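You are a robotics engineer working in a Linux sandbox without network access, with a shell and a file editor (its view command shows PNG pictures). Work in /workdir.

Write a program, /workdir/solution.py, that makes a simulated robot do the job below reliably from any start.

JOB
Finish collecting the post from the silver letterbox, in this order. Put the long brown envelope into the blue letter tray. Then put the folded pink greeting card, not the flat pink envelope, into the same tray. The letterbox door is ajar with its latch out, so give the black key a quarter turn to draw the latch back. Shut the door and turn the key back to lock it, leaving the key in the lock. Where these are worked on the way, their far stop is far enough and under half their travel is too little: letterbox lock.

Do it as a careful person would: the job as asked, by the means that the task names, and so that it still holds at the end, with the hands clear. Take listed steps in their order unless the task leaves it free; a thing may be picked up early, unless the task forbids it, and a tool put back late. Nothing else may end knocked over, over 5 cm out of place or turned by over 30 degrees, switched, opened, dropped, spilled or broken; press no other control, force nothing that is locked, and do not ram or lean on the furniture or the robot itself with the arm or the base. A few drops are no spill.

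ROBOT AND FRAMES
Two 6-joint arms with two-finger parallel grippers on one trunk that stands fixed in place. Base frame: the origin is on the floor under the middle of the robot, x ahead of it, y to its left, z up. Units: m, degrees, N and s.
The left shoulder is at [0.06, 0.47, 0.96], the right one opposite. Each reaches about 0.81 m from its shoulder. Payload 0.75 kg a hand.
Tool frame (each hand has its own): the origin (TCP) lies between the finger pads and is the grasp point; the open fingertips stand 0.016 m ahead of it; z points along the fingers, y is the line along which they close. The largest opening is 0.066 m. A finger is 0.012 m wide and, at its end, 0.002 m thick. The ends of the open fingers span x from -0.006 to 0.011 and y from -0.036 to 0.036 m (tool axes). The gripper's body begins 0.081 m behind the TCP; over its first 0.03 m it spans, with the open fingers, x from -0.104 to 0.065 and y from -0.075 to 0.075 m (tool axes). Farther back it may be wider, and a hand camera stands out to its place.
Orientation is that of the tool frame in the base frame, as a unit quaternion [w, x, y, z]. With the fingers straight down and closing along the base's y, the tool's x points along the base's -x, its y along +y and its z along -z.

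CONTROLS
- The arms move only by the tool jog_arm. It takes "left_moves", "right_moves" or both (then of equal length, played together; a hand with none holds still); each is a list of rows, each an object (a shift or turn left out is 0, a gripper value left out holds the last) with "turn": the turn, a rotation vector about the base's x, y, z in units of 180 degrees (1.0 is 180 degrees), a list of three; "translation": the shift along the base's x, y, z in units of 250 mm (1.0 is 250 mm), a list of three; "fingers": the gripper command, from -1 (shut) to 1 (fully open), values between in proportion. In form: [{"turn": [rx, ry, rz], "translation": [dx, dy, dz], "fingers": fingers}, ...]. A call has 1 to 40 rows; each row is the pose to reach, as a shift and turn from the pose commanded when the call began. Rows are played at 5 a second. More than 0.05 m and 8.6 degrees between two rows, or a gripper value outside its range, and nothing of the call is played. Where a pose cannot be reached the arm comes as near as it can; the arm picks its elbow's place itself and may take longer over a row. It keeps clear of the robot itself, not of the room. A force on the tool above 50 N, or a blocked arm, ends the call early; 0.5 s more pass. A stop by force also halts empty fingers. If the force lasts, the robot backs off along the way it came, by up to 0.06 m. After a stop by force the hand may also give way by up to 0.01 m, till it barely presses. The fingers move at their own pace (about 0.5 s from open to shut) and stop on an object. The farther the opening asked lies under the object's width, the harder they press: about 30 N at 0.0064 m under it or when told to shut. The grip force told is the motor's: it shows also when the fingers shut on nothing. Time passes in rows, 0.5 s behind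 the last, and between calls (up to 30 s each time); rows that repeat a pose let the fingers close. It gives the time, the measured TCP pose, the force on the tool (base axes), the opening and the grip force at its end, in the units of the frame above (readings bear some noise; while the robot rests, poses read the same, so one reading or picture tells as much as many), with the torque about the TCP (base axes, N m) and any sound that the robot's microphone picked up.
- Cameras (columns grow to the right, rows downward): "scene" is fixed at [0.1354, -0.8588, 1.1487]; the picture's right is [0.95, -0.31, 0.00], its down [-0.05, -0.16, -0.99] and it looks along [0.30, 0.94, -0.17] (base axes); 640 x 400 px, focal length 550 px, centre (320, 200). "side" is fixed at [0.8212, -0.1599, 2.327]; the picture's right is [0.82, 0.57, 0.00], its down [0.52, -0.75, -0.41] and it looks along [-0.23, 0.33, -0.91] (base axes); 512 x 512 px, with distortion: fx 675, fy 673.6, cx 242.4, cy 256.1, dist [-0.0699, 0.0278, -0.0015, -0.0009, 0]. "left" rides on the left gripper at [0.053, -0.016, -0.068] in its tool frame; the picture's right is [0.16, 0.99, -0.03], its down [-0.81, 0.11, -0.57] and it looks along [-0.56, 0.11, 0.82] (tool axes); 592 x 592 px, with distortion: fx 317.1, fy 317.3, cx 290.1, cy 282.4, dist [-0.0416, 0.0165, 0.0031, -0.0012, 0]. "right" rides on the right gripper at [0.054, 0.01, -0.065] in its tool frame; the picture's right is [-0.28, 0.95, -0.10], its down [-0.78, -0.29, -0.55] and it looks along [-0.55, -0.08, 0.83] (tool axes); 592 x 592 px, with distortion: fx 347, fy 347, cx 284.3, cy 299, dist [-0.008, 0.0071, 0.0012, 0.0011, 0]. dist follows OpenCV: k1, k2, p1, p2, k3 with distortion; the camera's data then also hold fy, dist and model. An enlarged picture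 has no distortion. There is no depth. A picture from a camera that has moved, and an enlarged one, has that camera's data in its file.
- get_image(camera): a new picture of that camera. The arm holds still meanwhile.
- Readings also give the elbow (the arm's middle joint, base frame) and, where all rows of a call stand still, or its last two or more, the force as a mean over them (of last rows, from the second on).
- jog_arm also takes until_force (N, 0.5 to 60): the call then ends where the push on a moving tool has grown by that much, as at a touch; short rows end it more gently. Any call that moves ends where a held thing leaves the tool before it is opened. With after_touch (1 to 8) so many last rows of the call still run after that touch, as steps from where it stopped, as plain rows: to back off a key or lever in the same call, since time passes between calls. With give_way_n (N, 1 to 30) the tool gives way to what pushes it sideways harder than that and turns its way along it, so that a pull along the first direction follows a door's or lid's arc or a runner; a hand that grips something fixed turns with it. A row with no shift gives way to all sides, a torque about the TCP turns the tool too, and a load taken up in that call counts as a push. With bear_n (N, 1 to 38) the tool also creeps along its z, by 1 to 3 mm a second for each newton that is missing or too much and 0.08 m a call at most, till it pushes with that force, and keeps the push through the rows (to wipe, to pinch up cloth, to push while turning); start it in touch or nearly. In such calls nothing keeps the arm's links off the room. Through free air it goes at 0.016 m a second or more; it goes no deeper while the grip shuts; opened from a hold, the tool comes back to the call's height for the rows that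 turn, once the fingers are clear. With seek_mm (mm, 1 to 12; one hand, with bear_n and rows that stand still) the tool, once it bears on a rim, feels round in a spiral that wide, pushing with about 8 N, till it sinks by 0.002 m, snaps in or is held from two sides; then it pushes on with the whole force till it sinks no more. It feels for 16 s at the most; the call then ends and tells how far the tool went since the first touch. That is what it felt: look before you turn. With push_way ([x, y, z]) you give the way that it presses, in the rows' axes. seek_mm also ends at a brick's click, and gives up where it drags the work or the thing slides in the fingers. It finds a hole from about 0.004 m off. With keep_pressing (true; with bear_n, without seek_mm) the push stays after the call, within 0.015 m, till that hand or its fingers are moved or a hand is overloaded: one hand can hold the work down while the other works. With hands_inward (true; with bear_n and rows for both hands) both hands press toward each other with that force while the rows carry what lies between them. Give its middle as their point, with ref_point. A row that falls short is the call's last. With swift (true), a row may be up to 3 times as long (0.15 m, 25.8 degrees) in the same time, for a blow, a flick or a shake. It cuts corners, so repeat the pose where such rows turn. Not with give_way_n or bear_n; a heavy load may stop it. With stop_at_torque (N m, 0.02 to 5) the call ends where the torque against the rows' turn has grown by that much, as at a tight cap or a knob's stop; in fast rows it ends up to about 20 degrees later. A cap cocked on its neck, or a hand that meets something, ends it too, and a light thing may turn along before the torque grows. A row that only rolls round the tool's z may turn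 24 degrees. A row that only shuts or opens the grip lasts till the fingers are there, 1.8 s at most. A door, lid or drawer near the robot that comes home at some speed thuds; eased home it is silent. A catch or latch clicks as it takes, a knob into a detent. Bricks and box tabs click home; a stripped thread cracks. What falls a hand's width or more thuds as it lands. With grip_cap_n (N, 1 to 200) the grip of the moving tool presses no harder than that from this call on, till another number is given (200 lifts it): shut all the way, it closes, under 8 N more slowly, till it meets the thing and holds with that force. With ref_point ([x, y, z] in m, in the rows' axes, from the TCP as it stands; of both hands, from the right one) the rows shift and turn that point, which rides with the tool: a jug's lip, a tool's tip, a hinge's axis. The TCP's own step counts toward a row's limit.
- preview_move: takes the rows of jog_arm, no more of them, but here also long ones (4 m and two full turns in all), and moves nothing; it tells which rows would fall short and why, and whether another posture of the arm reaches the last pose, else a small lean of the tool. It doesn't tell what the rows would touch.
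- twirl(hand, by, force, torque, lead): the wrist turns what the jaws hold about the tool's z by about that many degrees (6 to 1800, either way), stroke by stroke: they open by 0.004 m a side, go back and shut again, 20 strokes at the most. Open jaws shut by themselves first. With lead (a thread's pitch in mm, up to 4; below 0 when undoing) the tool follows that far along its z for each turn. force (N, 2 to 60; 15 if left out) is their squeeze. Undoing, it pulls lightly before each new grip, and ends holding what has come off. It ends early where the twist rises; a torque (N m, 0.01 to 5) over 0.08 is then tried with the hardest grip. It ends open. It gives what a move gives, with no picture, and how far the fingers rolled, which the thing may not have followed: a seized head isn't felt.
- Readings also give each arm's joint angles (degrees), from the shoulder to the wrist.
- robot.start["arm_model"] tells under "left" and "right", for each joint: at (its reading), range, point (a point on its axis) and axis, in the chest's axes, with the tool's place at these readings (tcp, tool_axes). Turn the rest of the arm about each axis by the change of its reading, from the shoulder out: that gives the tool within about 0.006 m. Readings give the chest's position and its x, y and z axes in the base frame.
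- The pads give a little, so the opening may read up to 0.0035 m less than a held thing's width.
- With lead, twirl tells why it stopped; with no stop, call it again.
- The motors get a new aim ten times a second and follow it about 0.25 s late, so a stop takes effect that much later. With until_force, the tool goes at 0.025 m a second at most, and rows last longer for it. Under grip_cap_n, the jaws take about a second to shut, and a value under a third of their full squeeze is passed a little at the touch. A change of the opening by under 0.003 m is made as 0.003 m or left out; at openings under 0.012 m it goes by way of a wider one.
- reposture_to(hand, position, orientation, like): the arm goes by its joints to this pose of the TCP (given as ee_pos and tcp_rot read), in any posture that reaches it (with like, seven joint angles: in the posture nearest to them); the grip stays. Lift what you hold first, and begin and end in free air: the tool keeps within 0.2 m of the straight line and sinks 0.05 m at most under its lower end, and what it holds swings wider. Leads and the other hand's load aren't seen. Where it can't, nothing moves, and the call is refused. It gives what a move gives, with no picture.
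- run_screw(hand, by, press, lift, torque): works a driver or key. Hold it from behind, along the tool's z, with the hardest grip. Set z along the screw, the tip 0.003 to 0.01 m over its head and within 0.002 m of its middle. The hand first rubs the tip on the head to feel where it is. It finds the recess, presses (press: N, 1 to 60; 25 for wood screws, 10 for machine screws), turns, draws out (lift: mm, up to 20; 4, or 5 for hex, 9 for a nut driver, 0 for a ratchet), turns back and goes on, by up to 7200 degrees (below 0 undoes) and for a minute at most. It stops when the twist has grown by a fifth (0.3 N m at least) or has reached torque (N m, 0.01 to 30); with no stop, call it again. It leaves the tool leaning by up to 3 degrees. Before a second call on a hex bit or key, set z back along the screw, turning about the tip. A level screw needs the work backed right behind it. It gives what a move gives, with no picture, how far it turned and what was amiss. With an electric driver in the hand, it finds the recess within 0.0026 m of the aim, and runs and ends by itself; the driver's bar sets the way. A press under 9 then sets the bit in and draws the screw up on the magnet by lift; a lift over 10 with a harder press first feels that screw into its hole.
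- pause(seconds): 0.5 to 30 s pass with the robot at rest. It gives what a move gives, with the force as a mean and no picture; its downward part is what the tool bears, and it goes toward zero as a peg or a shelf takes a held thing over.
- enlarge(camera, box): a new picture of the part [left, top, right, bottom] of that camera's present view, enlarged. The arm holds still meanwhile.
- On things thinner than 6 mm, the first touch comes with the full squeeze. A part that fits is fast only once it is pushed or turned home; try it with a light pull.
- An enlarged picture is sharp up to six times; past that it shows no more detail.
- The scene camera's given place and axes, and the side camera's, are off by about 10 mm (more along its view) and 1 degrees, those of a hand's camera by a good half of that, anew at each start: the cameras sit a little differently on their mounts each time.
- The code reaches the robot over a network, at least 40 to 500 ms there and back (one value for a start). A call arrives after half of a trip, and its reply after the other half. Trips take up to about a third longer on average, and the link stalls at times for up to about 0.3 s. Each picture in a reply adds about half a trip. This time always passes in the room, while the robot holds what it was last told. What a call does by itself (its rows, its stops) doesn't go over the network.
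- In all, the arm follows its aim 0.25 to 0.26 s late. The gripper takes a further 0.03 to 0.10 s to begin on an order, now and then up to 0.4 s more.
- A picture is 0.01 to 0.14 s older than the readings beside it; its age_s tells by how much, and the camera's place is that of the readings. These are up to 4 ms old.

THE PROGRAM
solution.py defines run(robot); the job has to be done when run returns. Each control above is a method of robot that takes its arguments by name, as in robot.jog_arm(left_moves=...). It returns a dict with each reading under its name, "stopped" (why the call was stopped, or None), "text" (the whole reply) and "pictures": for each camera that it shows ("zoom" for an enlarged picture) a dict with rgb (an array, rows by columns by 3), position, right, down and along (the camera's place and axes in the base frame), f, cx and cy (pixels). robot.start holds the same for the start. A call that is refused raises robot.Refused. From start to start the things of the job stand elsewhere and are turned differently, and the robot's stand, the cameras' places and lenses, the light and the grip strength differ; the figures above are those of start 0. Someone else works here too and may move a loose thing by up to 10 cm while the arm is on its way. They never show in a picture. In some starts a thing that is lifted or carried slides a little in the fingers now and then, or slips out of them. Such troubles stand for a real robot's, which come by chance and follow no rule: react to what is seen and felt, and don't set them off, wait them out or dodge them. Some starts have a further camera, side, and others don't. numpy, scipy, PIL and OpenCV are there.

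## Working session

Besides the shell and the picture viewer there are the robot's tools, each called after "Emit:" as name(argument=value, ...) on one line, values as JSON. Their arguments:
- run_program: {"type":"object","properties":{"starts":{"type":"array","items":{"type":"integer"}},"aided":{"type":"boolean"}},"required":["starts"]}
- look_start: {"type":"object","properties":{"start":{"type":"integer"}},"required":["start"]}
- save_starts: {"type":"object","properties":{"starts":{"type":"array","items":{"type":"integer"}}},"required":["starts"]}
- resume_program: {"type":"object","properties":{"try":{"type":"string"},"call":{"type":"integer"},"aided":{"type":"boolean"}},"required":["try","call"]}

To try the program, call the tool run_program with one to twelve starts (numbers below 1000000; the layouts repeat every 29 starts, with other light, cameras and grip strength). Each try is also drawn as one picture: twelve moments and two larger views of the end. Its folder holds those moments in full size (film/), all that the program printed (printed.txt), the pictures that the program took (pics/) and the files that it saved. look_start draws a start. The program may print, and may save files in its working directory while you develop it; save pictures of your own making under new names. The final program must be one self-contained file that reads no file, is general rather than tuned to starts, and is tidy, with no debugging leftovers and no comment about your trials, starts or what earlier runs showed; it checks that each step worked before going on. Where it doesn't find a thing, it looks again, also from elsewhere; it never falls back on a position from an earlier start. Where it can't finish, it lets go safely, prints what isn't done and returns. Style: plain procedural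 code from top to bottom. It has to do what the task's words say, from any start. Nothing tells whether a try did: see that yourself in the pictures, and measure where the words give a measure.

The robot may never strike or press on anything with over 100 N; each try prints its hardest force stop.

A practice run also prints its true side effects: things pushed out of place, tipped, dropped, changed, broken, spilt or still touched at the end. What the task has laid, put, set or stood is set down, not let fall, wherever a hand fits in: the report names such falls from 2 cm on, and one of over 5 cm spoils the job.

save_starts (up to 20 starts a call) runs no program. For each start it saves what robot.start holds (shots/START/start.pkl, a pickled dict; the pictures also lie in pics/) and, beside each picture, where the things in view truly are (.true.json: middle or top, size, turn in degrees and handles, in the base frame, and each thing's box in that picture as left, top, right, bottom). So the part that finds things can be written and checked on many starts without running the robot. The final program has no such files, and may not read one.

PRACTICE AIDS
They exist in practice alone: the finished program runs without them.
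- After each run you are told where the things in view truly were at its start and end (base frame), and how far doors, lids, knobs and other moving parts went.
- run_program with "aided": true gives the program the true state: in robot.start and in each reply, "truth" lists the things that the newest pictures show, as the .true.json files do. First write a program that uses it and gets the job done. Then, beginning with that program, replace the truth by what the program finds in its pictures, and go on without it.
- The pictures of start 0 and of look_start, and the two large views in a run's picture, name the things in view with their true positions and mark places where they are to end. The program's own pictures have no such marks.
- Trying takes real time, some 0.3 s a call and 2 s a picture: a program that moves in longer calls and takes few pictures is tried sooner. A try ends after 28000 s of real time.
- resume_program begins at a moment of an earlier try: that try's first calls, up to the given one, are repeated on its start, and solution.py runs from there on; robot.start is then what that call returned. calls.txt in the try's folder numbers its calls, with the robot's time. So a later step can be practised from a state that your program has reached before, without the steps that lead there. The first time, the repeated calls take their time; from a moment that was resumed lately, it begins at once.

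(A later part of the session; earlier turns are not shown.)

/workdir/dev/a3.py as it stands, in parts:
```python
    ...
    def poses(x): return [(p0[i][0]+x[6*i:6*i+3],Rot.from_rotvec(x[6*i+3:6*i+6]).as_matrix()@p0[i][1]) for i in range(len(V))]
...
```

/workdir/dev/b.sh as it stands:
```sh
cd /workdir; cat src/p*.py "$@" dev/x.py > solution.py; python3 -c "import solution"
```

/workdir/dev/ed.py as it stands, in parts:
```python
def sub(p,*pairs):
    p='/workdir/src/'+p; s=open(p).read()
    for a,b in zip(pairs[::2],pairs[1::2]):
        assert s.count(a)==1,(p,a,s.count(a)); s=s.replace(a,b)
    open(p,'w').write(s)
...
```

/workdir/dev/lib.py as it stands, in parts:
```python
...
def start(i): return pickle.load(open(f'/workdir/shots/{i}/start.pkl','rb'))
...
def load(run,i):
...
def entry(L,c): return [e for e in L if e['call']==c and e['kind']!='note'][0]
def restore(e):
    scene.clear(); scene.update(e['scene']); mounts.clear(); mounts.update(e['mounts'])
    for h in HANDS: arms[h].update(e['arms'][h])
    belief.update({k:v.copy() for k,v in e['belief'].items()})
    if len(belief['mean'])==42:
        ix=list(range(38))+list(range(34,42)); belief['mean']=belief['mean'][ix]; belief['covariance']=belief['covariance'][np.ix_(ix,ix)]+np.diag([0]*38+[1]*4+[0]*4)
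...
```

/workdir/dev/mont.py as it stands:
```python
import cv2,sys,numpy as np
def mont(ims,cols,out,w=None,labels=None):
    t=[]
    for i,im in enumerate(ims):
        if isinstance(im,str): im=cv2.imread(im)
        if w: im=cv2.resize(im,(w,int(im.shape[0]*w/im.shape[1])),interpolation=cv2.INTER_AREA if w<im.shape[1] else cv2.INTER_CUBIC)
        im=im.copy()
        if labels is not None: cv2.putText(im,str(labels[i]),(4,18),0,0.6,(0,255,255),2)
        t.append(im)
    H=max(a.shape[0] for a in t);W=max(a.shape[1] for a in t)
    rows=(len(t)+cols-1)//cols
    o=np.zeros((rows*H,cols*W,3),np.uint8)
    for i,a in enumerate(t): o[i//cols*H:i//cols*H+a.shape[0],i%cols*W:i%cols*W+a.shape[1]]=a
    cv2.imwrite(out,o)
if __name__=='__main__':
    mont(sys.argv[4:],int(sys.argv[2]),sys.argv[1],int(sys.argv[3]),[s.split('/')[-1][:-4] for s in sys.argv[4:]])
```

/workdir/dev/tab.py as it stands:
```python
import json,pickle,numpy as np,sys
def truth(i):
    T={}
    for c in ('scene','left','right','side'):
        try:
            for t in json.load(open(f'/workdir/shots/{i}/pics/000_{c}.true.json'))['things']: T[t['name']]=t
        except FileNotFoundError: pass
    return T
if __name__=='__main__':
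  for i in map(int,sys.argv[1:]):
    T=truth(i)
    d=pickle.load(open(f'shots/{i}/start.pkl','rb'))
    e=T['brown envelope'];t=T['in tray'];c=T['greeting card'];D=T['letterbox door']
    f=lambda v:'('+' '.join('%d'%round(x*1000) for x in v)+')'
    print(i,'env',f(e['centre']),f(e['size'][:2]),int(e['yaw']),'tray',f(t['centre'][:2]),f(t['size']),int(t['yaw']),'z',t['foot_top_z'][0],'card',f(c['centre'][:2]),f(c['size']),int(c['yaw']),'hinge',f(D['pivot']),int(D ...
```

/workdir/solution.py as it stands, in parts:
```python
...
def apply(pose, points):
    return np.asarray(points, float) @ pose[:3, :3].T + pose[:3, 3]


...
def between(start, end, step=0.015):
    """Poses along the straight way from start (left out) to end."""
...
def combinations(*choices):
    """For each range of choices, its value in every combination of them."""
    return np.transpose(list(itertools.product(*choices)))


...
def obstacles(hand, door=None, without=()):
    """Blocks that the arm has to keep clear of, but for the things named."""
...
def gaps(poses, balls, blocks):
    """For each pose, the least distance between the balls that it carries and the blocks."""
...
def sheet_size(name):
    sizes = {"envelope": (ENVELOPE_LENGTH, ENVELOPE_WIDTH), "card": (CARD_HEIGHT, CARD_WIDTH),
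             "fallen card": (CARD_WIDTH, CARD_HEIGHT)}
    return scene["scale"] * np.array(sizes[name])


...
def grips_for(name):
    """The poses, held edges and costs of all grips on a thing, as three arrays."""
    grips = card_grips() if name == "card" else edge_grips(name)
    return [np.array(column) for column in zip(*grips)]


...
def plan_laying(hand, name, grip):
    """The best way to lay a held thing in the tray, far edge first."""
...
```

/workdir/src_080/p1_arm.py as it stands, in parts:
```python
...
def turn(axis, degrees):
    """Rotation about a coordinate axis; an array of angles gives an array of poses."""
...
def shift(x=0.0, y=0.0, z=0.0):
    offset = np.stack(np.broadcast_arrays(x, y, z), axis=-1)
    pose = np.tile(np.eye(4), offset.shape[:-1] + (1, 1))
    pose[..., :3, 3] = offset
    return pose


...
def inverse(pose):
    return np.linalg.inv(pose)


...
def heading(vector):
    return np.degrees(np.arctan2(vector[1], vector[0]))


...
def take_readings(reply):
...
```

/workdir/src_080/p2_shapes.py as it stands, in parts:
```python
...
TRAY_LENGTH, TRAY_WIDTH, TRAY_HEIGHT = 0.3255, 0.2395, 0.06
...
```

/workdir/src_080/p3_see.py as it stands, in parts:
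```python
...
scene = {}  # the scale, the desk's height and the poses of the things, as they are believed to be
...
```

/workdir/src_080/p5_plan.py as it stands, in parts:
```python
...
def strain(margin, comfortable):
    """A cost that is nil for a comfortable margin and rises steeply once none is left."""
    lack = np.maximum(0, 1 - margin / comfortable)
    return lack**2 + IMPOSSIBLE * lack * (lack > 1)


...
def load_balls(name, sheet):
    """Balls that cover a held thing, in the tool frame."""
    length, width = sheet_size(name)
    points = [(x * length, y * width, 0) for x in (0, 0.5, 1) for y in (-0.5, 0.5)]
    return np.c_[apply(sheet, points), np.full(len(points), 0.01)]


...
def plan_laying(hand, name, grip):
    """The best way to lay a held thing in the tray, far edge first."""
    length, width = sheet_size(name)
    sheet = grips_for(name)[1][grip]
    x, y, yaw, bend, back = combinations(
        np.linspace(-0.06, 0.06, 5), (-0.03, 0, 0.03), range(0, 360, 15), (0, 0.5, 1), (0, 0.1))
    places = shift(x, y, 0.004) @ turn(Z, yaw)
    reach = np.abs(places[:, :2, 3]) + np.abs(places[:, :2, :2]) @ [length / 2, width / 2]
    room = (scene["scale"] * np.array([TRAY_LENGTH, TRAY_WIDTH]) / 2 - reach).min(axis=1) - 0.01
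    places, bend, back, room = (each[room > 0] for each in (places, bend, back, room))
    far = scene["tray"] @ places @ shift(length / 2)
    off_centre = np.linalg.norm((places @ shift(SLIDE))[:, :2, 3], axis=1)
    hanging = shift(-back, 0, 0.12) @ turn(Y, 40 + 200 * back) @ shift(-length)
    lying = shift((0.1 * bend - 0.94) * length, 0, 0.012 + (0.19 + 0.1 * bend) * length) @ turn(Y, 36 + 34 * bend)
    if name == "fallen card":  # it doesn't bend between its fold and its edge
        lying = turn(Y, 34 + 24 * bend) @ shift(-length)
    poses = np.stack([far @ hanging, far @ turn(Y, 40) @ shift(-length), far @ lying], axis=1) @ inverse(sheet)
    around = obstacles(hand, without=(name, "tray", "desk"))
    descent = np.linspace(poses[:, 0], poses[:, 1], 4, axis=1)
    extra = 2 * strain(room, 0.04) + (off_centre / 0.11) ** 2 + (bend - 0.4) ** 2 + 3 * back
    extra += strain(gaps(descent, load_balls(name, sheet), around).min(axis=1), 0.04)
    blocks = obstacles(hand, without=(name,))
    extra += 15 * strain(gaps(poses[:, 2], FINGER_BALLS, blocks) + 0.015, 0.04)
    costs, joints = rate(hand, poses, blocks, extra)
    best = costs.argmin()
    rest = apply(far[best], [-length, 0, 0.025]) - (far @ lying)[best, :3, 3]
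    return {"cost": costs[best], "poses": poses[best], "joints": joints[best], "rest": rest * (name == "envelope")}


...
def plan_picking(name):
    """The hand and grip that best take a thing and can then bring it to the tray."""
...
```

View /workdir/tmp/m.png

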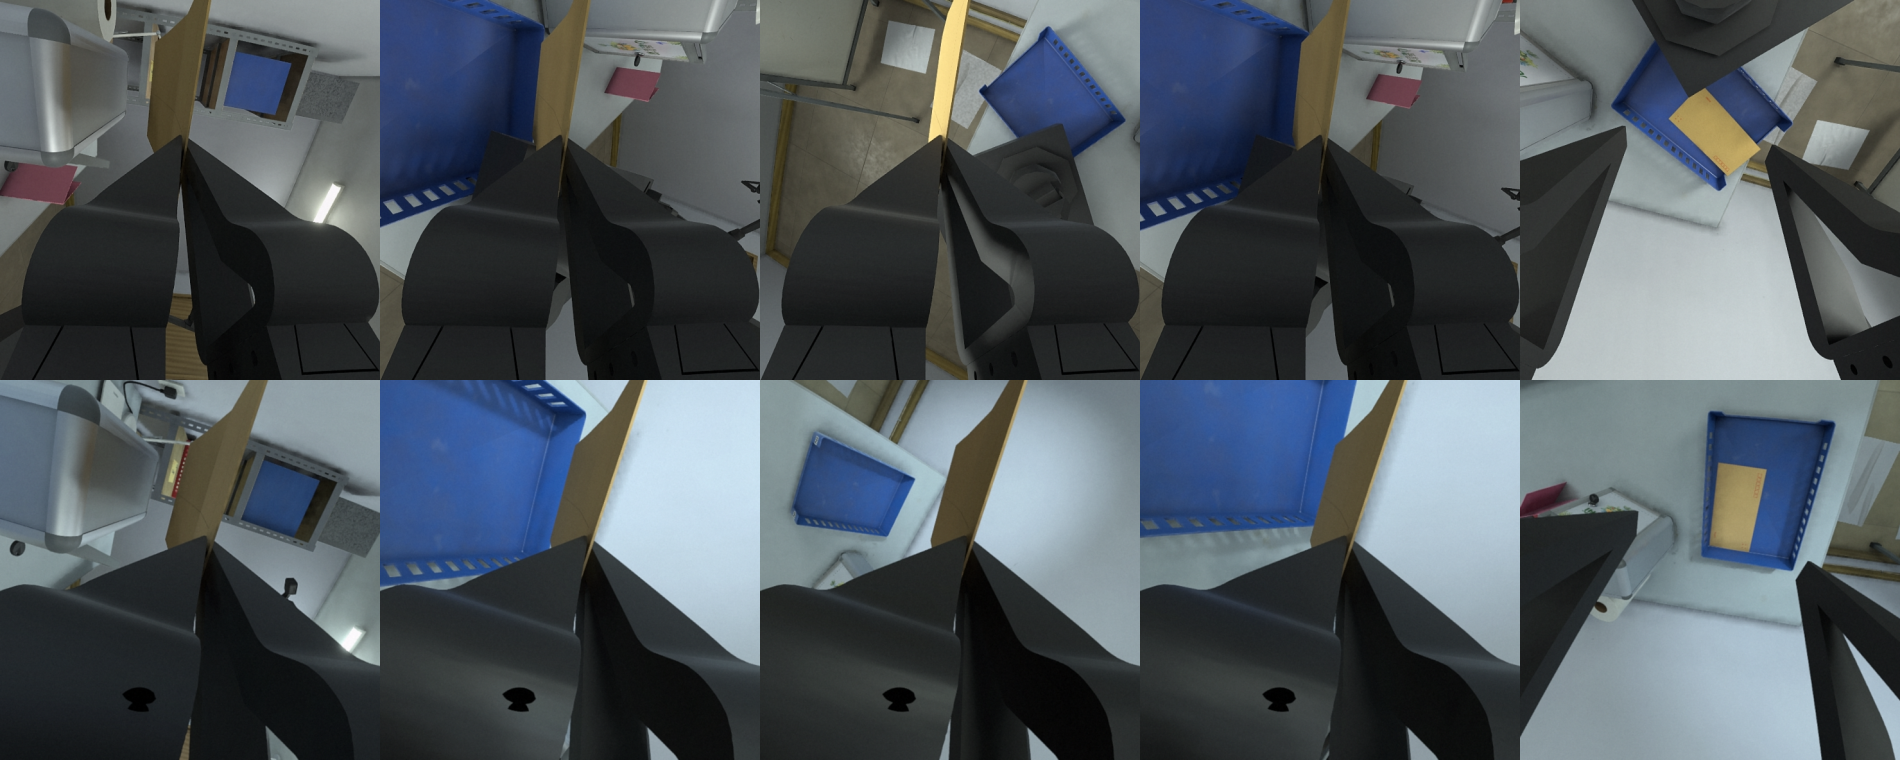

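```bash
cd /workdir && sh dev/b.sh && cat dev/x.py && cat dev/r.py
```

```text
# ---- dev wrapper
import pickle,copy,traceback
LOG=[]; TRUE={}; CALL=[0]
np.set_printoptions(precision=0,suppress=True,linewidth=200)
def six(a,b):
    d=inverse(a)@b; return np.r_[d[:3,3]*1000,Rotation.from_matrix(d[:3,:3]).as_rotvec(degrees=True)].round().astype(int).tolist()
def note(*a):
    t=' '.join(str(x) for x in a).replace('np.float64',''); LOG.append({'kind':'note','text':t,'call':CALL[0]}); open('notes.txt','a').write('%d %s\n'%(CALL[0],t))
def state():
    g=lambda n,k='now':TRUE.get(n,{}).get(k)
    return 'L%s D%s'%(g('letterbox lock'),g('letterbox door'))+(' T%s'%g('letterbox','tilt') if g('letterbox','tilt') else '')
def koff():
    K=TRUE['letterbox lock']; k=TRUE['black key']; R=turn(Z,heading(K['axis']))[:3,:3]
    d=(np.array(k['centre'])-K['pivot'])@R*1000
    return d,k['tilt'],wrap(k['yaw']-heading(K['axis']),180)
def ks():
    if 'black key' not in TRUE: return ''
    d,t,y=koff(); return '%.0f,%.0f t%s'%(d[0],d[2],t)
class Spy:
    def __init__(s,r): s.r=r; s.start=r.start; s.Refused=r.Refused; s.log('start',{},r.start)
    def log(s,n,k,r):
        T={t['name']:t for t in r.get('truth',[])}; TRUE.update(T)
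        LOG.append({'kind':n,'call':CALL[0],'args':k if n!='jog_arm' else {a:len(b) for a,b in k.items() if isinstance(b,list)},'truth':T,'scene':copy.deepcopy(scene),'mounts':dict(mounts),'casts':dict(casts),'key':dict(key),'belief':copy.deepcopy(belief),'arms':copy.deepcopy(arms),
          'reply':{a:b for a,b in r.items() if a not in('pictures','truth')},'pictures':{c:{a:b for a,b in p.items() if a!='rgb'} for c,p in r.get('pictures',{}).items()}})
        if r.get('stopped'): note('STOP',r['stopped'])
        if 'heard' in r.get('text',''): note([l for l in r['text'].split('\n') if 'heard' in l][0])
    def __getattr__(s,n):
        def f(**k):
            try: r=getattr(s.r,n)(**k)
            except s.Refused as e: note('REFUSED',n,e); raise
            CALL[0]+=1; s.log(n,k,r); return r
        return f
_run=run
def run(robot):
    try: _run(Spy(robot))
    except Exception: note(traceback.format_exc()); print(traceback.format_exc()[-600:])
    pickle.dump(LOG,open('log.pkl','wb'))
# summary of runs: python3 dev/r.py 016 [starts] [k = key part only | p = post part only]
import sys,glob,pickle,re,numpy as np
A=sys.argv[2:]; S=[a for a in A if a.isdigit()]
for d in sorted(glob.glob(f'/workdir/runs/{sys.argv[1]}_start*'),key=lambda d:int(d.split('start')[-1])):
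    i=d.split('start')[-1]
    if S and i not in S: continue
    t=open(d+'/notes.txt').read().strip().split('\n')
    k=([n for n,l in enumerate(t) if ' stroke ' in l]+[len(t)])[0]
    t=t[k:] if 'k' in A else t[:k] if 'p' in A else t
    o='';last=None
    for l in t:
        c,_,r=l.partition(' '); r=re.sub(r'[(),\[\]]','',r).replace('envelope','env').replace('track ','').replace('np.float32','')
        if r.startswith('~') and 'v' not in A: continue
        o+=(' ' if c==last else '|%s '%c)+r; last=c
    print('#'+i,o)
```

Emit:
run_program(starts=[6135,6131,6126], aided=true)

```text
start 6135: the program ran to its end; ended at 324 s after 134 calls; force stops 0; side effects: none; picture: runs/084_start6135/film.png
truly, at the start (base frame, m): brown envelope middle [0.462, 0.457, 0.961], turned -47.0 degrees; in tray middle [0.18, 0.657, 0.712], turned -161.0 degrees; greeting card middle [0.444, 0.121, 0.751], turned -46.0 degrees; letterbox lock middle [0.438, 0.324, 0.817], turned to 0.0 degrees (shut 0.0, open 90.0); letterbox door middle [0.412, 0.383, 0.812], turned to 25.0 degrees (shut 0.0, open 112.0); black key middle [0.421, 0.327, 0.817], turned 18.0 degrees; letterbox middle [0.474, 0.43, 0.82], turned -47.0 degrees
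truly, at the end (base frame, m): brown envelope middle [0.22, 0.636, 0.685], turned -65.0 degrees; in tray middle [0.18, 0.657, 0.712], turned -161.0 degrees; greeting card middle [0.192, 0.665, 0.712], turned -165.0 degrees; letterbox lock middle [0.493, 0.361, 0.817], turned to 0.1 degrees (shut 0.0, open 90.0); letterbox door middle [0.442, 0.401, 0.812], turned to 0.0 degrees (shut 0.0, open 112.0)
truly, parts that move: letterbox lock turns from 0 (shut) to 90 (open) degrees: 0 at the start, 0 to 90 on the way, 0.1 at the end; letterbox door turns from 0 (shut) to 112 (open) degrees: 25 at the start, -0 to 25 on the way, 0 at the end

start 6131: the program ran to its end; ended at 352 s after 157 calls; force stops 0; side effects: none; picture: runs/084_start6131/film.png
truly, at the start (base frame, m): brown envelope middle [0.62, 0.008, 0.933], turned -96.0 degrees; in tray middle [0.55, 0.315, 0.693], turned -94.0 degrees; greeting card middle [0.499, -0.248, 0.732], turned 95.0 degrees; letterbox lock middle [0.509, -0.059, 0.795], turned to 0.0 degrees (shut 0.0, open 90.0); letterbox door middle [0.535, -0.003, 0.79], turned to 25.0 degrees (shut 0.0, open 112.0); black key middle [0.5, -0.045, 0.795], turned -31.0 degrees
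truly, at the end (base frame, m): brown envelope middle [0.597, 0.313, 0.667], turned -4.0 degrees; in tray middle [0.55, 0.315, 0.693], turned -94.0 degrees; greeting card middle [0.565, 0.301, 0.694], turned 81.0 degrees; letterbox lock middle [0.573, -0.076, 0.795], turned to 0.1 degrees (shut 0.0, open 90.0); letterbox door middle [0.57, -0.015, 0.79], turned to 0.2 degrees (shut 0.0, open 112.0)
truly, parts that move: letterbox lock turns from 0 (shut) to 90 (open) degrees: 0 at the start, 0 to 90 on the way, 0.1 at the end; letterbox door turns from 0 (shut) to 112 (open) degrees: 25 at the start, -0 to 25 on the way, 0.2 at the end; cabinet door turns from 0 (shut) to 115 (open) degrees: 0 at the start, 0 to 0 on the way, 0 at the end; letter scale tare button slides from 0 (shut) to 2 (open) mm: -0 at the start, -0 to -0 on the way, -0 at the end

start 6126: the program ran to its end; ended at 374 s after 164 calls; force stops 0; side effects: none; picture: runs/084_start6126/film.png
truly, at the start (base frame, m): brown envelope middle [0.617, 0.094, 0.929], turned -85.0 degrees; in tray middle [0.424, 0.383, 0.69], turned -68.0 degrees; greeting card middle [0.399, -0.038, 0.728], turned -110.0 degrees; letterbox lock middle [0.521, 0.008, 0.792], turned to 0.0 degrees (shut 0.0, open 90.0); letterbox door middle [0.536, 0.068, 0.787], turned to 25.0 degrees (shut 0.0, open 112.0); black key middle [0.51, 0.019, 0.791], turned -20.0 degrees; letterbox middle [0.611, 0.068, 0.795], turned -85.0 degrees; kitchen roll middle [0.725, 0.227, 0.766], turned -5.0 degrees
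truly, at the end (base frame, m): brown envelope middle [0.455, 0.405, 0.664], turned 28.0 degrees; in tray middle [0.424, 0.383, 0.69], turned -68.0 degrees; greeting card middle [0.459, 0.376, 0.691], turned 92.0 degrees; letterbox lock middle [0.6, 0.026, 0.791], turned to 2.7 degrees (shut 0.0, open 90.0); letterbox door middle [0.568, 0.079, 0.787], turned to 0.2 degrees (shut 0.0, open 112.0)
truly, parts that move: letterbox lock turns from 0 (shut) to 90 (open) degrees: 0 at the start, 0 to 90 on the way, 2.7 at the end; letterbox door turns from 0 (shut) to 112 (open) degrees: 25 at the start, -0 to 25 on the way, 0.2 at the end
```

```bash
cd /workdir && python3 dev/g.py 084; python3 dev/r.py 084 6126 k; python3 dev/r.py 084 6135 6131 p | cut -c1-1500; cat > dev/e28.py <<'E'

def run(robot):
    take_readings(robot.start)
    print([robot.start[k] for k in ("left_ee_pos","left_tcp_rot","left_joint angles","left_grip_width","left_contact_force","stopped")])
    for c in ("side","scene","left"):
        r=robot.get_image(camera=c)
        print([(t['name'],t['centre'],t.get('tilt')) for t in r.get('truth',[]) if t['name'] in('brown envelope','in tray')])
E
sh dev/b.sh dev/e28.py
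```

```text
6126/7  16El 39Cl 73K 99K 109A 122K 124STOP(slip) 124A 146K | box 31mm +21 -2,-1 t3
6131/12  16El 45Cr 70Cl 111K 137K | box 3mm +4 -2,0 t2
6135/16  19El 40chi37 52chi32 52Cl 78P 94K 117K | box 2mm +3 -2,0 t2
#6126 |62 stroke left 0 0 0 0 145 0.7 ajar 25.0 lead 0|65 door 0.88 -1 3 -6 0 0 0 chi1 BOX 25.0 4.8 L0.0 D25.0 stroke left -6 -6 0 0 145 0.6 ajar 25.0 lead 0|69 door 0.89 4 2 -2 0 1 1 chi1 KEY 0 15 L0.0 D25.0|73 held 0.004 0.0|75 t52 w8.5 L10.8 D14.1|76 t136 w9.2 L90.0 D14.9|82 door 0.89 4 -1 0 0 1 0 chi0 KEY 90 13 L90.0 D14.0 s5/1 stroke left -20 -20 0 -4 9 12.9 ajar 15.4 lead -0.0|88 door 0.91 -2 10 1 1 0 -1 chi1 BOX 14.0 4.2 L90.0 D14.0 stroke left -20 -20 0 0 -6 8.3 ajar 14.0 lead -0.0|95 door 0.9 2 -6 0 0 2 0 chi0 KEY 90 14 L90.0 D14.0|99 held 0.004 0.0|101 t-6 w11.0 L46.5 D-0.0|107 door 0.9 5 3 -1 0 1 13 chi0 KEY 48 11 L46.2 D0.7 s6/1 stroke right 6 -4 3 3 -51 6.1 ajar 1.1 lead -0.0|109 ASTRAY  -9. -46.  80.   6. 118.  -6.   1. -15.  69.  -2. 117.  -2. "m can't take that pose from this posture; short by 0.004 m and 1.0 degrees"|114 door 0.91 2 5 0 0 0 1 chi0 BOX 0.5 18.0 L46.2 D0.7 stroke right 6 0 6 6 -51 13.1 ajar 0.5 lead -0.0|118 door 0.88 -2 3 2 0 0 1 chi0 KEY 51 15 L46.2 D0.7|122 held 0.0045 0.0|124 STOP stopped in row 6 right hand: the held thing left the tool; the commanded pose is now the measured one ASTRAY   51.   65.   69. -142.   43.   18.   51.   63.   68. -144.   43.   15. |130 door 0.9 8 12 -1 0 0 5 chi0 KEY 24 17 L24.3 D0.1 s-12/1 stroke right 6 6 6 6 -51 12.9 ajar 0.0 lead -0.0|133 door 0.91 0 -2 -1 0 0 -1 chi0 BOX 0.0 56.3 L24.3 D0.1 stroke right 6 6 6 6 -51 12.8 ajar 0.0 lead -0.0|138 door 0.88 -2 1 2 0 0 1 chi0 KEY 27 15 L24.3 D0.1|146 held 0.0045 -1.0|148 t-46 w10.5 L2.6 D-0.0|158 door 0.89 3 4 1 0 0 0 chi0 KEY 3 14 L2.6 D0.2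 s-6/1 stroke right 20 20 0 0 -51 4.5 ajar 0.0 lead -12.0|162 door 0.91 2 -4 0 0 0 0 chi0 BOX 0.0 29.4 L2.6 D0.2|164 END None L2.7 D0.2 -2-1 t3
#6131 |7 mount 0.98|14 mount 0.99|16 group 'e' 'ri' 0.97 'e' 'le' 0.96 'e' 'sc' 0.87 'e' 'si' 0.94 'e' 'le' 0.9 chi3 chi9 chi3 chi4 chi3 group 'c' 'ri' 0.99 'c' 'ri' 0.99 'c' 'sc' 0.8 'c' 'ri' 0.72 'c' 'le' 0.7 chi2 chi3 group 't' 'sc' 0.97 't' 'si' 0.95 't' 'le' 0.85 't' 'le' 0.84 't' 'le' 0.83 't' 'ri' 0.77 chi4 chi5 chi3 chi5 chi5 survey 0.959 0.666 pick env left 19 0.6|19 env 0.99 0.99 -2 -1 -3 0 1 0 chi1|22 env 0.99 0.98 1 0 0 0 0 0 chi1|28 shows 9901 lay 0.3|32 tray 0.54 0.29 -18 -4 -16 0 -1 1 look tray 0.29 -18 -4 -16 0 -1 1|35 tray 0.9 0.9 -3 5 -7 0 0 0 chi5 lay 0.3|38 tray 0.48 0.26 -17 -5 -14 0 -1 1 look tray 0.26 -17 -5 -14 0 -1 1|39 sink 4|45 tray 1.0 1.0 0 1 5 0 0 0 chi4 in tray 0.18 1.0 pick card right 65 3.2|49 card 0.89 0.89 4 2 1 0 1 0 chi2|52 card 0.95 0.91 2 3 7 0 0 -1 chi2|59 shows 9596 lay 373.5|70 group 'c' 'sc' 0.99 'c' 'ri' 0.99 'c' 'si' 0.94 chi2 chi4 chi2 pick card left 14 0.1|74 card 0.92 0.92 0 2 -2 1 0 0 chi3|77 card 0.97 0.91 -2 2 -8 0 0 -1 chi2|84 shows 6278 lay 0.1|88 tray 0.66 0.3 -2 9 -4 0 0 0 chi6|89 sink 7|94 tray 1.0 1.0 0 1 4 0 0 0 chi4 in tray 0.12 1.0
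#6135 |7 mount 0.99|14 mount 0.99|16 group 'e' 'le' 0.98 'e' 'si' 0.98 'e' 'sc' 0.71 'e' 'le' 0.69 'e' 'le' 0.55 chi2 chi1 chi3 group 'c' 'ri' 0.99 'c' 'le' 0.76 'c' 'si' 0.76 'c' 'le' 0.68 'c' 'sc' 0.83 'c' 'le' 0.7 chi1 group 't' 'sc' 0.72|19 group 't' 'le' 0.88 't' 'sc' 0.72 chi2 survey 0.984 0.694 pick env left 19 2.6|22 env 0.95 0.95 6 1 -9 1 -1 1 chi2|25 env 0.94 0.9 0 0 -2 0 0 0 chi1|31 shows 8141 lay 2.1|36 tray 0.33 0.19 -17 -3 -19 -1 -1 2 look tray 0.19 -17 -3 -19 -1 -1 2|40 tray 0.98 0.89 11 8 3 0 0 4 chi37 look tray 0.89 11 8 3 0 0 4 chi2 lay 1.8|45 tray 0.34 0.19 1 -9 -20 0 -1 0 look tray 0.19 -6 -54 -4 0 0 -126|46 sink 4|52 tray 0.79 0.71 -11 -8 2 0 1 -4 chi32 in tray 0.25 1.0 pick card left 65 0.9|55 card 0.95 0.95 -5 -14 -1 0 0 2 chi2|58 card 0.94 0.84 0 0 4 0 -1 0 chi3|65 shows 5041 lay 0.8|69 tray 0.82 0.48 1 -2 4 0 0 -2 chi9|70 sink 7|75 tray 0.78 0.71 -2 0 1 0 0 -2 chi8 in tray 0.14 1.0
```

Emit:
resume_program(try="083_start6135", call=46, aided=true)

```text
start 6135: the program ran to its end; ended at 115 s after 3 calls; force stops 0; side effects: letter is still touched; picture: runs/085_start6135/film.png
truly, at the start (base frame, m): brown envelope middle [0.462, 0.457, 0.961], turned -47.0 degrees; in tray middle [0.18, 0.657, 0.712], turned -161.0 degrees; greeting card middle [0.444, 0.121, 0.751], turned -46.0 degrees; letterbox lock middle [0.438, 0.324, 0.817], turned to 0.0 degrees (shut 0.0, open 90.0); letterbox door middle [0.412, 0.383, 0.812], turned to 25.0 degrees (shut 0.0, open 112.0); black key middle [0.421, 0.327, 0.817], turned 18.0 degrees; letterbox middle [0.474, 0.43, 0.82], turned -47.0 degrees
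truly, at the end (base frame, m): brown envelope middle [0.205, 0.675, 0.701], turned -69.0 degrees; in tray middle [0.18, 0.657, 0.712], turned -161.0 degrees; greeting card middle [0.444, 0.121, 0.751], turned -46.0 degrees; letterbox lock middle [0.438, 0.324, 0.817], turned to 0.0 degrees (shut 0.0, open 90.0); letterbox door middle [0.412, 0.383, 0.812], turned to 25.0 degrees (shut 0.0, open 112.0); letterbox middle [0.474, 0.43, 0.82], turned -47.0 degrees
truly, parts that move: letterbox lock turns from 0 (shut) to 90 (open) degrees: 0 at the start, 0 to 0 on the way, 0 at the end; letterbox door turns from 0 (shut) to 112 (open) degrees: 25 at the start, 25 to 25 on the way, 25 at the end
[[0.1793, 0.727, 0.7525], [0.317, 0.911, 0.198, 0.173], [-85.0, 36.0, 0.0, 117.1, 32.7, 63.5, 95.0], 0.0, [-1.6, -9.6, 7.9], None]
[('brown envelope', [0.205, 0.675, 0.702], 26), ('in tray', [0.18, 0.657, 0.712], 0)]
[('brown envelope', [0.205, 0.675, 0.701], 26), ('in tray', [0.18, 0.657, 0.712], 0)]
[('brown envelope', [0.205, 0.675, 0.701], 26), ('in tray', [0.18, 0.657, 0.712], 0)]
```

Emit:
resume_program(try="083_start6135", call=48, aided=true)

```text
start 6135: the program ran to its end; ended at 118 s after 3 calls; force stops 0; side effects: letter is still touched; picture: runs/086_start6135/film.png
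truly, at the start (base frame, m): brown envelope middle [0.462, 0.457, 0.961], turned -47.0 degrees; in tray middle [0.18, 0.657, 0.712], turned -161.0 degrees; greeting card middle [0.444, 0.121, 0.751], turned -46.0 degrees; letterbox lock middle [0.438, 0.324, 0.817], turned to 0.0 degrees (shut 0.0, open 90.0); letterbox door middle [0.412, 0.383, 0.812], turned to 25.0 degrees (shut 0.0, open 112.0); black key middle [0.421, 0.327, 0.817], turned 18.0 degrees; letterbox middle [0.474, 0.43, 0.82], turned -47.0 degrees
truly, at the end (base frame, m): brown envelope middle [0.199, 0.678, 0.703], turned -70.0 degrees; in tray middle [0.18, 0.657, 0.712], turned -161.0 degrees; greeting card middle [0.444, 0.121, 0.751], turned -46.0 degrees; letterbox lock middle [0.438, 0.324, 0.817], turned to 0.0 degrees (shut 0.0, open 90.0); letterbox door middle [0.412, 0.383, 0.812], turned to 25.0 degrees (shut 0.0, open 112.0)
truly, parts that move: letterbox lock turns from 0 (shut) to 90 (open) degrees: 0 at the start, 0 to 0 on the way, 0 at the end; letterbox door turns from 0 (shut) to 112 (open) degrees: 25 at the start, 25 to 25 on the way, 25 at the end
[[0.1737, 0.741, 0.7293], [0.313, 0.912, 0.199, 0.172], [-86.0, 40.9, 0.0, 113.2, 32.3, 62.4, 94.0], 0.0399, [-0.7, 2.4, -2.8], None]
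[('brown envelope', [0.199, 0.678, 0.703], 24), ('in tray', [0.18, 0.657, 0.712], 0)]
[('brown envelope', [0.199, 0.678, 0.703], 24), ('in tray', [0.18, 0.657, 0.712], 0)]
[('brown envelope', [0.199, 0.678, 0.703], 24), ('in tray', [0.18, 0.657, 0.712], 0)]
```

```bash
cd /workdir && python3 - <<'E'
import sys,glob; sys.path.insert(0,'dev')
from mont import mont
import cv2
ims=[]
for r in('085','086'):
    for c in('side','scene','left'):
        a=cv2.imread(sorted(glob.glob(f'runs/{r}_start6135/pics/*_{c}.png'))[-1])
        ims.append(a[170:370,20:220] if c=='scene' else a)
mont(ims,3,'/workdir/tmp/m.png',500)
E
```

```text
(no output)
```

View /workdir/tmp/m.png

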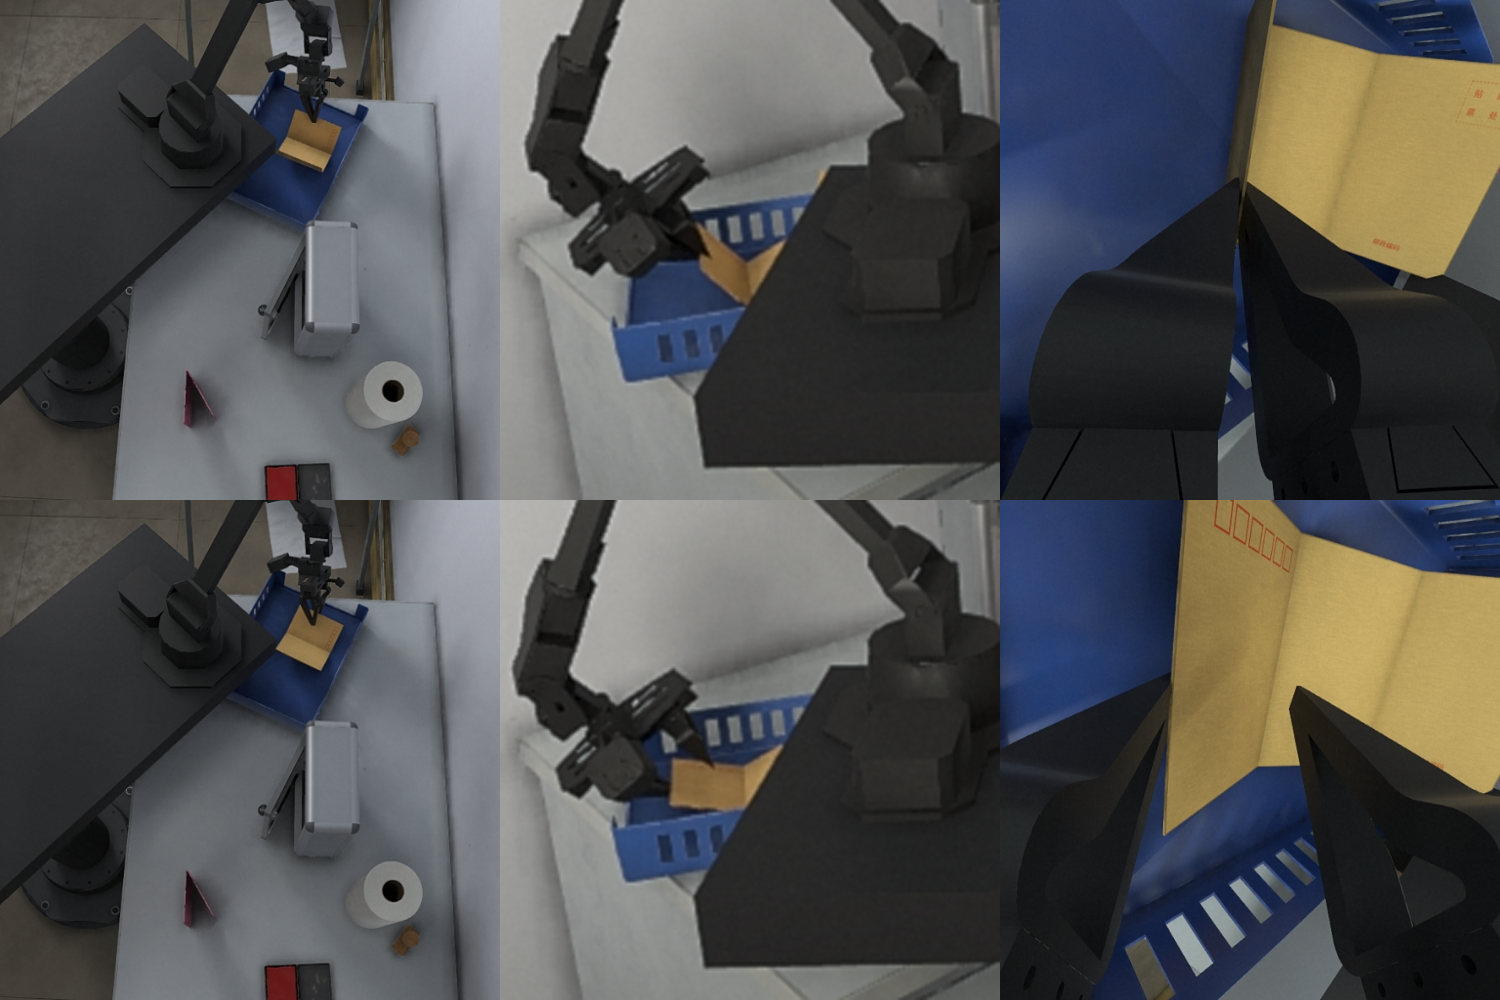

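```bash
cd /workdir
cat > dev/a74.py <<'E'
# true clearance (dense sheet) of the planned descent into the tray, per layout
from lib import *
import re
from multiprocessing import Pool
def sim(a):
    f,C=a; L=pickle.load(open(f,'rb')); o=''
    for c,name,hand,g in C:
        restore(entry(L,c+1)); p=plan_laying(hand,name,g)
        if p['cost']>4.5 and name!='envelope' or p['cost']>100: o+=' %s-relay(%.1f)'%(name[0],p['cost']); continue
        l,w=sheet_size(name); x,y=combinations(np.linspace(0,1,23),np.linspace(-.5,.5,9))
        B=np.c_[apply(grips_for(name)[1][g],np.c_[x*l,y*w,0*x]),0*x]
        gap=gaps(between(*p['poses'][:2],0.008),B,obstacles(hand,without=(name,'tray','desk'))).min()
        o+=' %s %.0fmm c%.1f'%(name[0],1000*gap,p['cost'])
    return o
J={}
for f in sorted(glob.glob('/workdir/runs/0[678]*_start*/notes.txt')):
    d=f.split('/')[-2]; i=int(d.split('start')[-1]); C=[]
    if d[:3] not in('064','066','075','077','080','084'): continue
    for l in open(f):
        m=re.match(r'\d+ pick (envelope|card|fallen card) (\w+) (\d+)',l)
        if m: P=m
        m=re.match(r'(\d+) lay ',l)
        if m and P: C.append((int(m[1]),P[1],P[2],int(P[3]))); P=None
    J[i%29]=(f.replace('notes.txt','log.pkl'),C)
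t0=time.time(); R=Pool(4).map(sim,[J[k] for k in sorted(J)])
print(' |'.join(' %d:%s'%(k,o) for k,o in zip(sorted(J),R)),round(time.time()-t0))
E
python3 dev/a74.py; cat runs/083_start6131/pics/044_left.json | tr -d ' \n' | cut -c1-700
```

```text
 0: e 50mm c1.3 c 111mm c1.0 | 1: e 171mm c13.1 e 186mm c0.6 c-relay(314.8) c 187mm c0.1 | 2: e 5mm c2.7 c 48mm c1.2 | 3: e 122mm c0.6 c 170mm c0.3 | 4: e 194mm c0.5 c 207mm c0.4 | 5: e 137mm c0.4 c-relay(363.7) c 128mm c0.1 | 6: e 190mm c4.1 c 256mm c0.9 | 7: e 169mm c0.3 c 189mm c0.1 | 8: e 181mm c0.7 c-relay(362.5) c 202mm c0.2 | 9: e 168mm c0.3 c-relay(365.3) c 178mm c0.1 | 10: e 16mm c1.6 c 36mm c0.7 | 11: e 3mm c1.5 c 34mm c0.6 | 12: e 173mm c0.3 c-relay(373.5) c 190mm c0.1 | 13: e 183mm c0.3 c-relay(353.2) c 219mm c0.1 | 14: e 147mm c0.2 c 147mm c0.0 | 15: e 116mm c0.6 c-relay(371.3) c 153mm c0.4 | 16: e 5mm c2.1 c 51mm c0.8 | 17: e 97mm c0.6 c 138mm c0.1 | 18: e 174mm c0.6 c 199mm c0.3 | 19: e 178mm c0.3 c 169mm c0.1 | 20: e -7mm c2.9 c 22mm c1.5 | 21: e 163mm c1.4 c-relay(368.3) c 211mm c0.2 | 22: e 219mm c2.3 c 210mm c0.1 | 23: e 121mm c0.6 c 98mm c0.2 | 24: e 224mm c0.7 c-relay(364.9) c 218mm c0.1 | 25: e 124mm c0.6 c-relay(371.6) c 182mm c0.2 | 26: e 118mm c0.8 c 181mm c0.2 | 27: e 8mm c2.1 c 33mm c2.0 | 28: e-relay(464.6) e 281mm c1.4 c 268mm c0.3 3
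{"position":[0.1404,0.5248,1.3217],"right":[0.5717,0.5025,0.6485],"down":[-0.1547,-0.7103,0.6867],"along":[0.8057,-0.4929,-0.3283],"f":353.6,"cx":296.4,"cy":313.8,"fy":352.6,"dist":[-0.0692,0.0066,0.0029,0.0009,0],"model":"radial","age_s":0.023}
```

Emit:
save_starts(starts=[6131])

```text
shots/6131: start.pkl, pics/000_scene.true.json, pics/000_right.true.json, pics/000_left.true.json, pics/000_side.true.json
```

```bash
cd /workdir && python3 - <<'E'
import sys; sys.path.insert(0,'dev')
from ed import sub
sub('p5_plan.py','for x in (0, 0.5, 1) for y in (-0.5, 0.5)]','for x in np.linspace(0, 1, 7) for y in (-0.5, 0, 0.5)]',
'extra += strain(gaps(descent, load_balls(name, sheet), around).min(axis=1), 0.04)','extra += 4 * strain(gaps(descent, load_balls(name, sheet), around).min(axis=1), 0.04)')
E
python3 dev/a74.py
```

```text
 0: e 50mm c1.3 c 111mm c1.0 | 1: e 171mm c13.1 e 186mm c0.6 c-relay(314.8) c 187mm c0.1 | 2: e 5mm c4.4 c 48mm c1.2 | 3: e 122mm c0.6 c 170mm c0.3 | 4: e 194mm c0.5 c 207mm c0.4 | 5: e 137mm c0.4 c-relay(364.8) c 128mm c0.1 | 6: e 190mm c4.1 c 256mm c0.9 | 7: e 169mm c0.3 c 189mm c0.1 | 8: e 181mm c0.7 c-relay(362.5) c 202mm c0.2 | 9: e 168mm c0.3 c-relay(365.4) c 178mm c0.1 | 10: e 39mm c2.6 c 43mm c0.7 | 11: e 36mm c2.2 c 34mm c1.1 | 12: e 173mm c0.3 c-relay(373.5) c 190mm c0.1 | 13: e 183mm c0.3 c-relay(353.3) c 219mm c0.1 | 14: e 147mm c0.2 c 147mm c0.0 | 15: e 116mm c0.6 c-relay(371.3) c 153mm c0.4 | 16: e 26mm c3.5 c 51mm c0.8 | 17: e 97mm c0.6 c 138mm c0.1 | 18: e 174mm c0.6 c 199mm c0.3 | 19: e 178mm c0.3 c 169mm c0.1 | 20: e 9mm c5.2 c 38mm c1.9 | 21: e 163mm c1.4 c-relay(368.3) c 211mm c0.2 | 22: e 219mm c2.3 c 210mm c0.1 | 23: e 121mm c0.6 c 98mm c0.2 | 24: e 224mm c0.7 c-relay(364.9) c 218mm c0.1 | 25: e 124mm c0.6 c-relay(371.6)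 c 182mm c0.2 | 26: e 118mm c0.8 c 181mm c0.2 | 27: e 11mm c5.9 c 37mm c2.3 | 28: e-relay(464.6) e 281mm c1.4 c 268mm c0.3 4
```

```bash
cd /workdir && cat > dev/a75.py <<'E'
# plan picking anew + clearance along the descent, layouts with the tray under the stand
from lib import *
import re
from multiprocessing import Pool
def sim(a):
    f,C=a; L=pickle.load(open(f,'rb')); o=''
    for c,name in C:
        restore(entry(L,c+1)); t0=time.time(); q=plan_picking(name); t=time.time()-t0; hand,g=q['hand'],q['grip']; p=plan_laying(hand,name,g)
        l,w=sheet_size(name); x,y=combinations(np.linspace(0,1,23),np.linspace(-.5,.5,9)); S=grips_for(name)[1][g]
        B=np.c_[apply(S,np.c_[x*l,y*w,0*x]),0*x]; P=np.array([p['poses'][0],*between(*p['poses'][:2],0.008)])
        gap=gaps(P,B,obstacles(hand,without=(name,'tray','desk')))
        far=inverse(scene['tray'])@p['poses'][1]@S@shift(l); far=shift(*far[:3,3])@turn(Z,heading(far[:,0])); mid=far@shift(-l/2)
        room=(scene["scale"]*np.array([TRAY_LENGTH,TRAY_WIDTH])/2-np.abs(mid[:2,3])-np.abs(mid[:2,:2])@[l/2,w/2]).min()
        o+='\n  %s g%d total %.1f lay %.1f gap %s at %s yaw %.0f room %.0f hover %s j %s %.1fs'%(name[0],g,q['cost'],p['cost'],(1000*np.r_[gap[0],gap.min(),gap[-1]]).round(),(mid[:2,3]*1000).round(),heading(mid[:,0]),room*1000,((p['poses'][0]-p['poses'][1])[:2,3]*1000).round(),p['joints'][2].round(),t)
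    return o
J={}
for f in sorted(glob.glob('/workdir/runs/0[678]*_start*/notes.txt')):
    d=f.split('/')[-2]; i=int(d.split('start')[-1])
    if d[:3] not in('064','066','075','077','080','084') or str(i%29) not in sys.argv[2:]: continue
    J[i%29]=(f.replace('notes.txt','log.pkl'),[(int(c),n) for c,n in re.findall(r'(\d+) pick (%s) '%sys.argv[1],open(f).read())][:1])
R=Pool(4).map(sim,[J[k] for k in sorted(J)])
for k,o in zip(sorted(J),R): print(k,o.strip())
E
python3 dev/a75.py envelope 0 2 10 11 16 20 27
```

```text
0 e g19 total 2.0 lay 1.6 gap [39. 39. 39.] at [ 0. -0.] yaw -0 room 53 hover [0. 0.] j [  8.  22. 133.  58.  27.   6.] 0.8s
2 e g16 total 4.8 lay 4.3 gap [56. 20. 32.] at [30. 30.] yaw 180 room 23 hover [25. 33.] j [62. 40. 97.  6. 79. 96.] 3.0s
10 e g19 total 3.0 lay 2.6 gap [70. 41. 57.] at [30. -0.] yaw 180 room 20 hover [16. 42.] j [ 73.  45.  97. -13.  76. -83.] 0.6s
11 e g18 total 2.5 lay 2.1 gap [57. 38. 48.] at [-30.  30.] yaw 0 room 23 hover [-36.  21.] j [111.  19. 136. -41.  38.  85.] 0.6s
16 e g19 total 4.7 lay 4.2 gap [60. 20. 34.] at [ 30. -30.] yaw 180 room 22 hover [-14.  41.] j [ 86.  36. 112. -30.  65. -96.] 3.0s
20 e g18 total 5.9 lay 5.4 gap [55. 11. 24.] at [-30.   0.] yaw 15 room 12 hover [27. 31.] j [ 61.  29. 111. -12.  63. 106.] 2.9s
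27 e g14 total 6.0 lay 5.4 gap [16. 11. 17.] at [-30.  30.] yaw 0 room 23 hover [-41.   8.] j [ 99.  23. 132. -18.  48.  37.] 2.9s
```

```bash
cd /workdir && python3 - <<'E'
import sys; sys.path.insert(0,'dev')
from ed import sub
sub('p5_plan.py','(0, 0.5, 1), (0, 0.1))','(0, 0.5, 1), (0, 0.1, 0.17))','turn(Y, 40 + 200 * back)','turn(Y, 40 + 20 * np.sign(back))','descent = np.linspace(poses[:, 0], poses[:, 1], 4, axis=1)','descent = np.linspace(poses[:, 0], poses[:, 1], 7, axis=1)')
E
python3 dev/a75.py envelope 0 2 10 11 16 20 27; sed -i 's/np.linspace(-0.06, 0.06, 5), (-0.03, 0, 0.03), range(0, 360, 15)/np.linspace(-0.06, 0.06, 5), np.linspace(-0.04, 0.04, 5), range(0, 360, 15)/' src/p5_plan.py;  python3 dev/a75.py envelope 0 2 10 11 16 20 27
```

```text
0 e g19 total 2.0 lay 1.6 gap [39. 39. 39.] at [ 0. -0.] yaw -0 room 53 hover [0. 0.] j [  8.  22. 133.  58.  27.   6.] 1.1s
2 e g18 total 5.1 lay 4.7 gap [119.  31.  32.] at [30. 30.] yaw 180 room 23 hover [68. 89.] j [ 70.  43.  94.  -4.  83. 104.] 4.1s
10 e g19 total 2.2 lay 1.7 gap [110.  36.  38.] at [-0. -0.] yaw 180 room 50 hover [ 41. 107.] j [ 74.  42. 105. -13.  71. -82.] 1.1s
11 e g18 total 2.4 lay 2.0 gap [92. 47. 48.] at [-30.  30.] yaw 0 room 23 hover [-96.  56.] j [111.  19. 136. -41.  38.  85.] 1.1s
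16 e g19 total 3.6 lay 3.1 gap [126.  34.  34.] at [ 30. -30.] yaw 180 room 22 hover [-36. 107.] j [ 86.  36. 112. -30.  65. -96.] 1.2s
20 e g18 total 6.2 lay 5.7 gap [96.  4.  4.] at [0. 0.] yaw 15 room 36 hover [72. 84.] j [ 61.  39. 102.  -8.  79. 101.] 3.6s
27 e g14 total 5.5 lay 4.9 gap [29. 16. 17.] at [-30.  30.] yaw 0 room 23 hover [-110.   21.] j [ 99.  23. 132. -18.  48.  37.] 3.5s
0 e g19 total 1.9 lay 1.5 gap [42. 42. 42.] at [ -0. -20.] yaw -0 room 43 hover [0. 0.] j [  5.  23. 130.  54.  29.   7.] 2.3s
2 e g16 total 4.7 lay 4.1 gap [62. 24. 36.] at [30. 40.] yaw 180 room 22 hover [25. 33.] j [63. 41. 97.  6. 79. 97.] 6.4s
10 e g19 total 2.2 lay 1.7 gap [110.  36.  38.] at [-0. -0.] yaw 180 room 50 hover [ 41. 107.] j [ 74.  42. 105. -13.  71. -82.] 1.7s
11 e g18 total 2.4 lay 1.9 gap [66. 46. 55.] at [-30.  40.] yaw 0 room 23 hover [-36.  21.] j [110.  20. 135. -42.  38.  83.] 2.1s
16 e g19 total 3.6 lay 3.1 gap [123.  32.  32.] at [ 30. -20.] yaw 180 room 22 hover [-36. 107.] j [ 88.  36. 113. -30.  65. -95.] 2.1s
20 e g13 total 5.1 lay 4.1 gap [78. 23. 23.] at [-30. -40.] yaw 180 room 23 hover [0. 0.] j [102.  18. 141. 143. -50.  15.] 5.3s
27 e g15 total 4.1 lay 3.5 gap [39. 26. 26.] at [-30.  40.] yaw 0 room 22 hover [-110.   21.] j [  99.   23.  131.  -17.   48. -144.] 5.4s
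```

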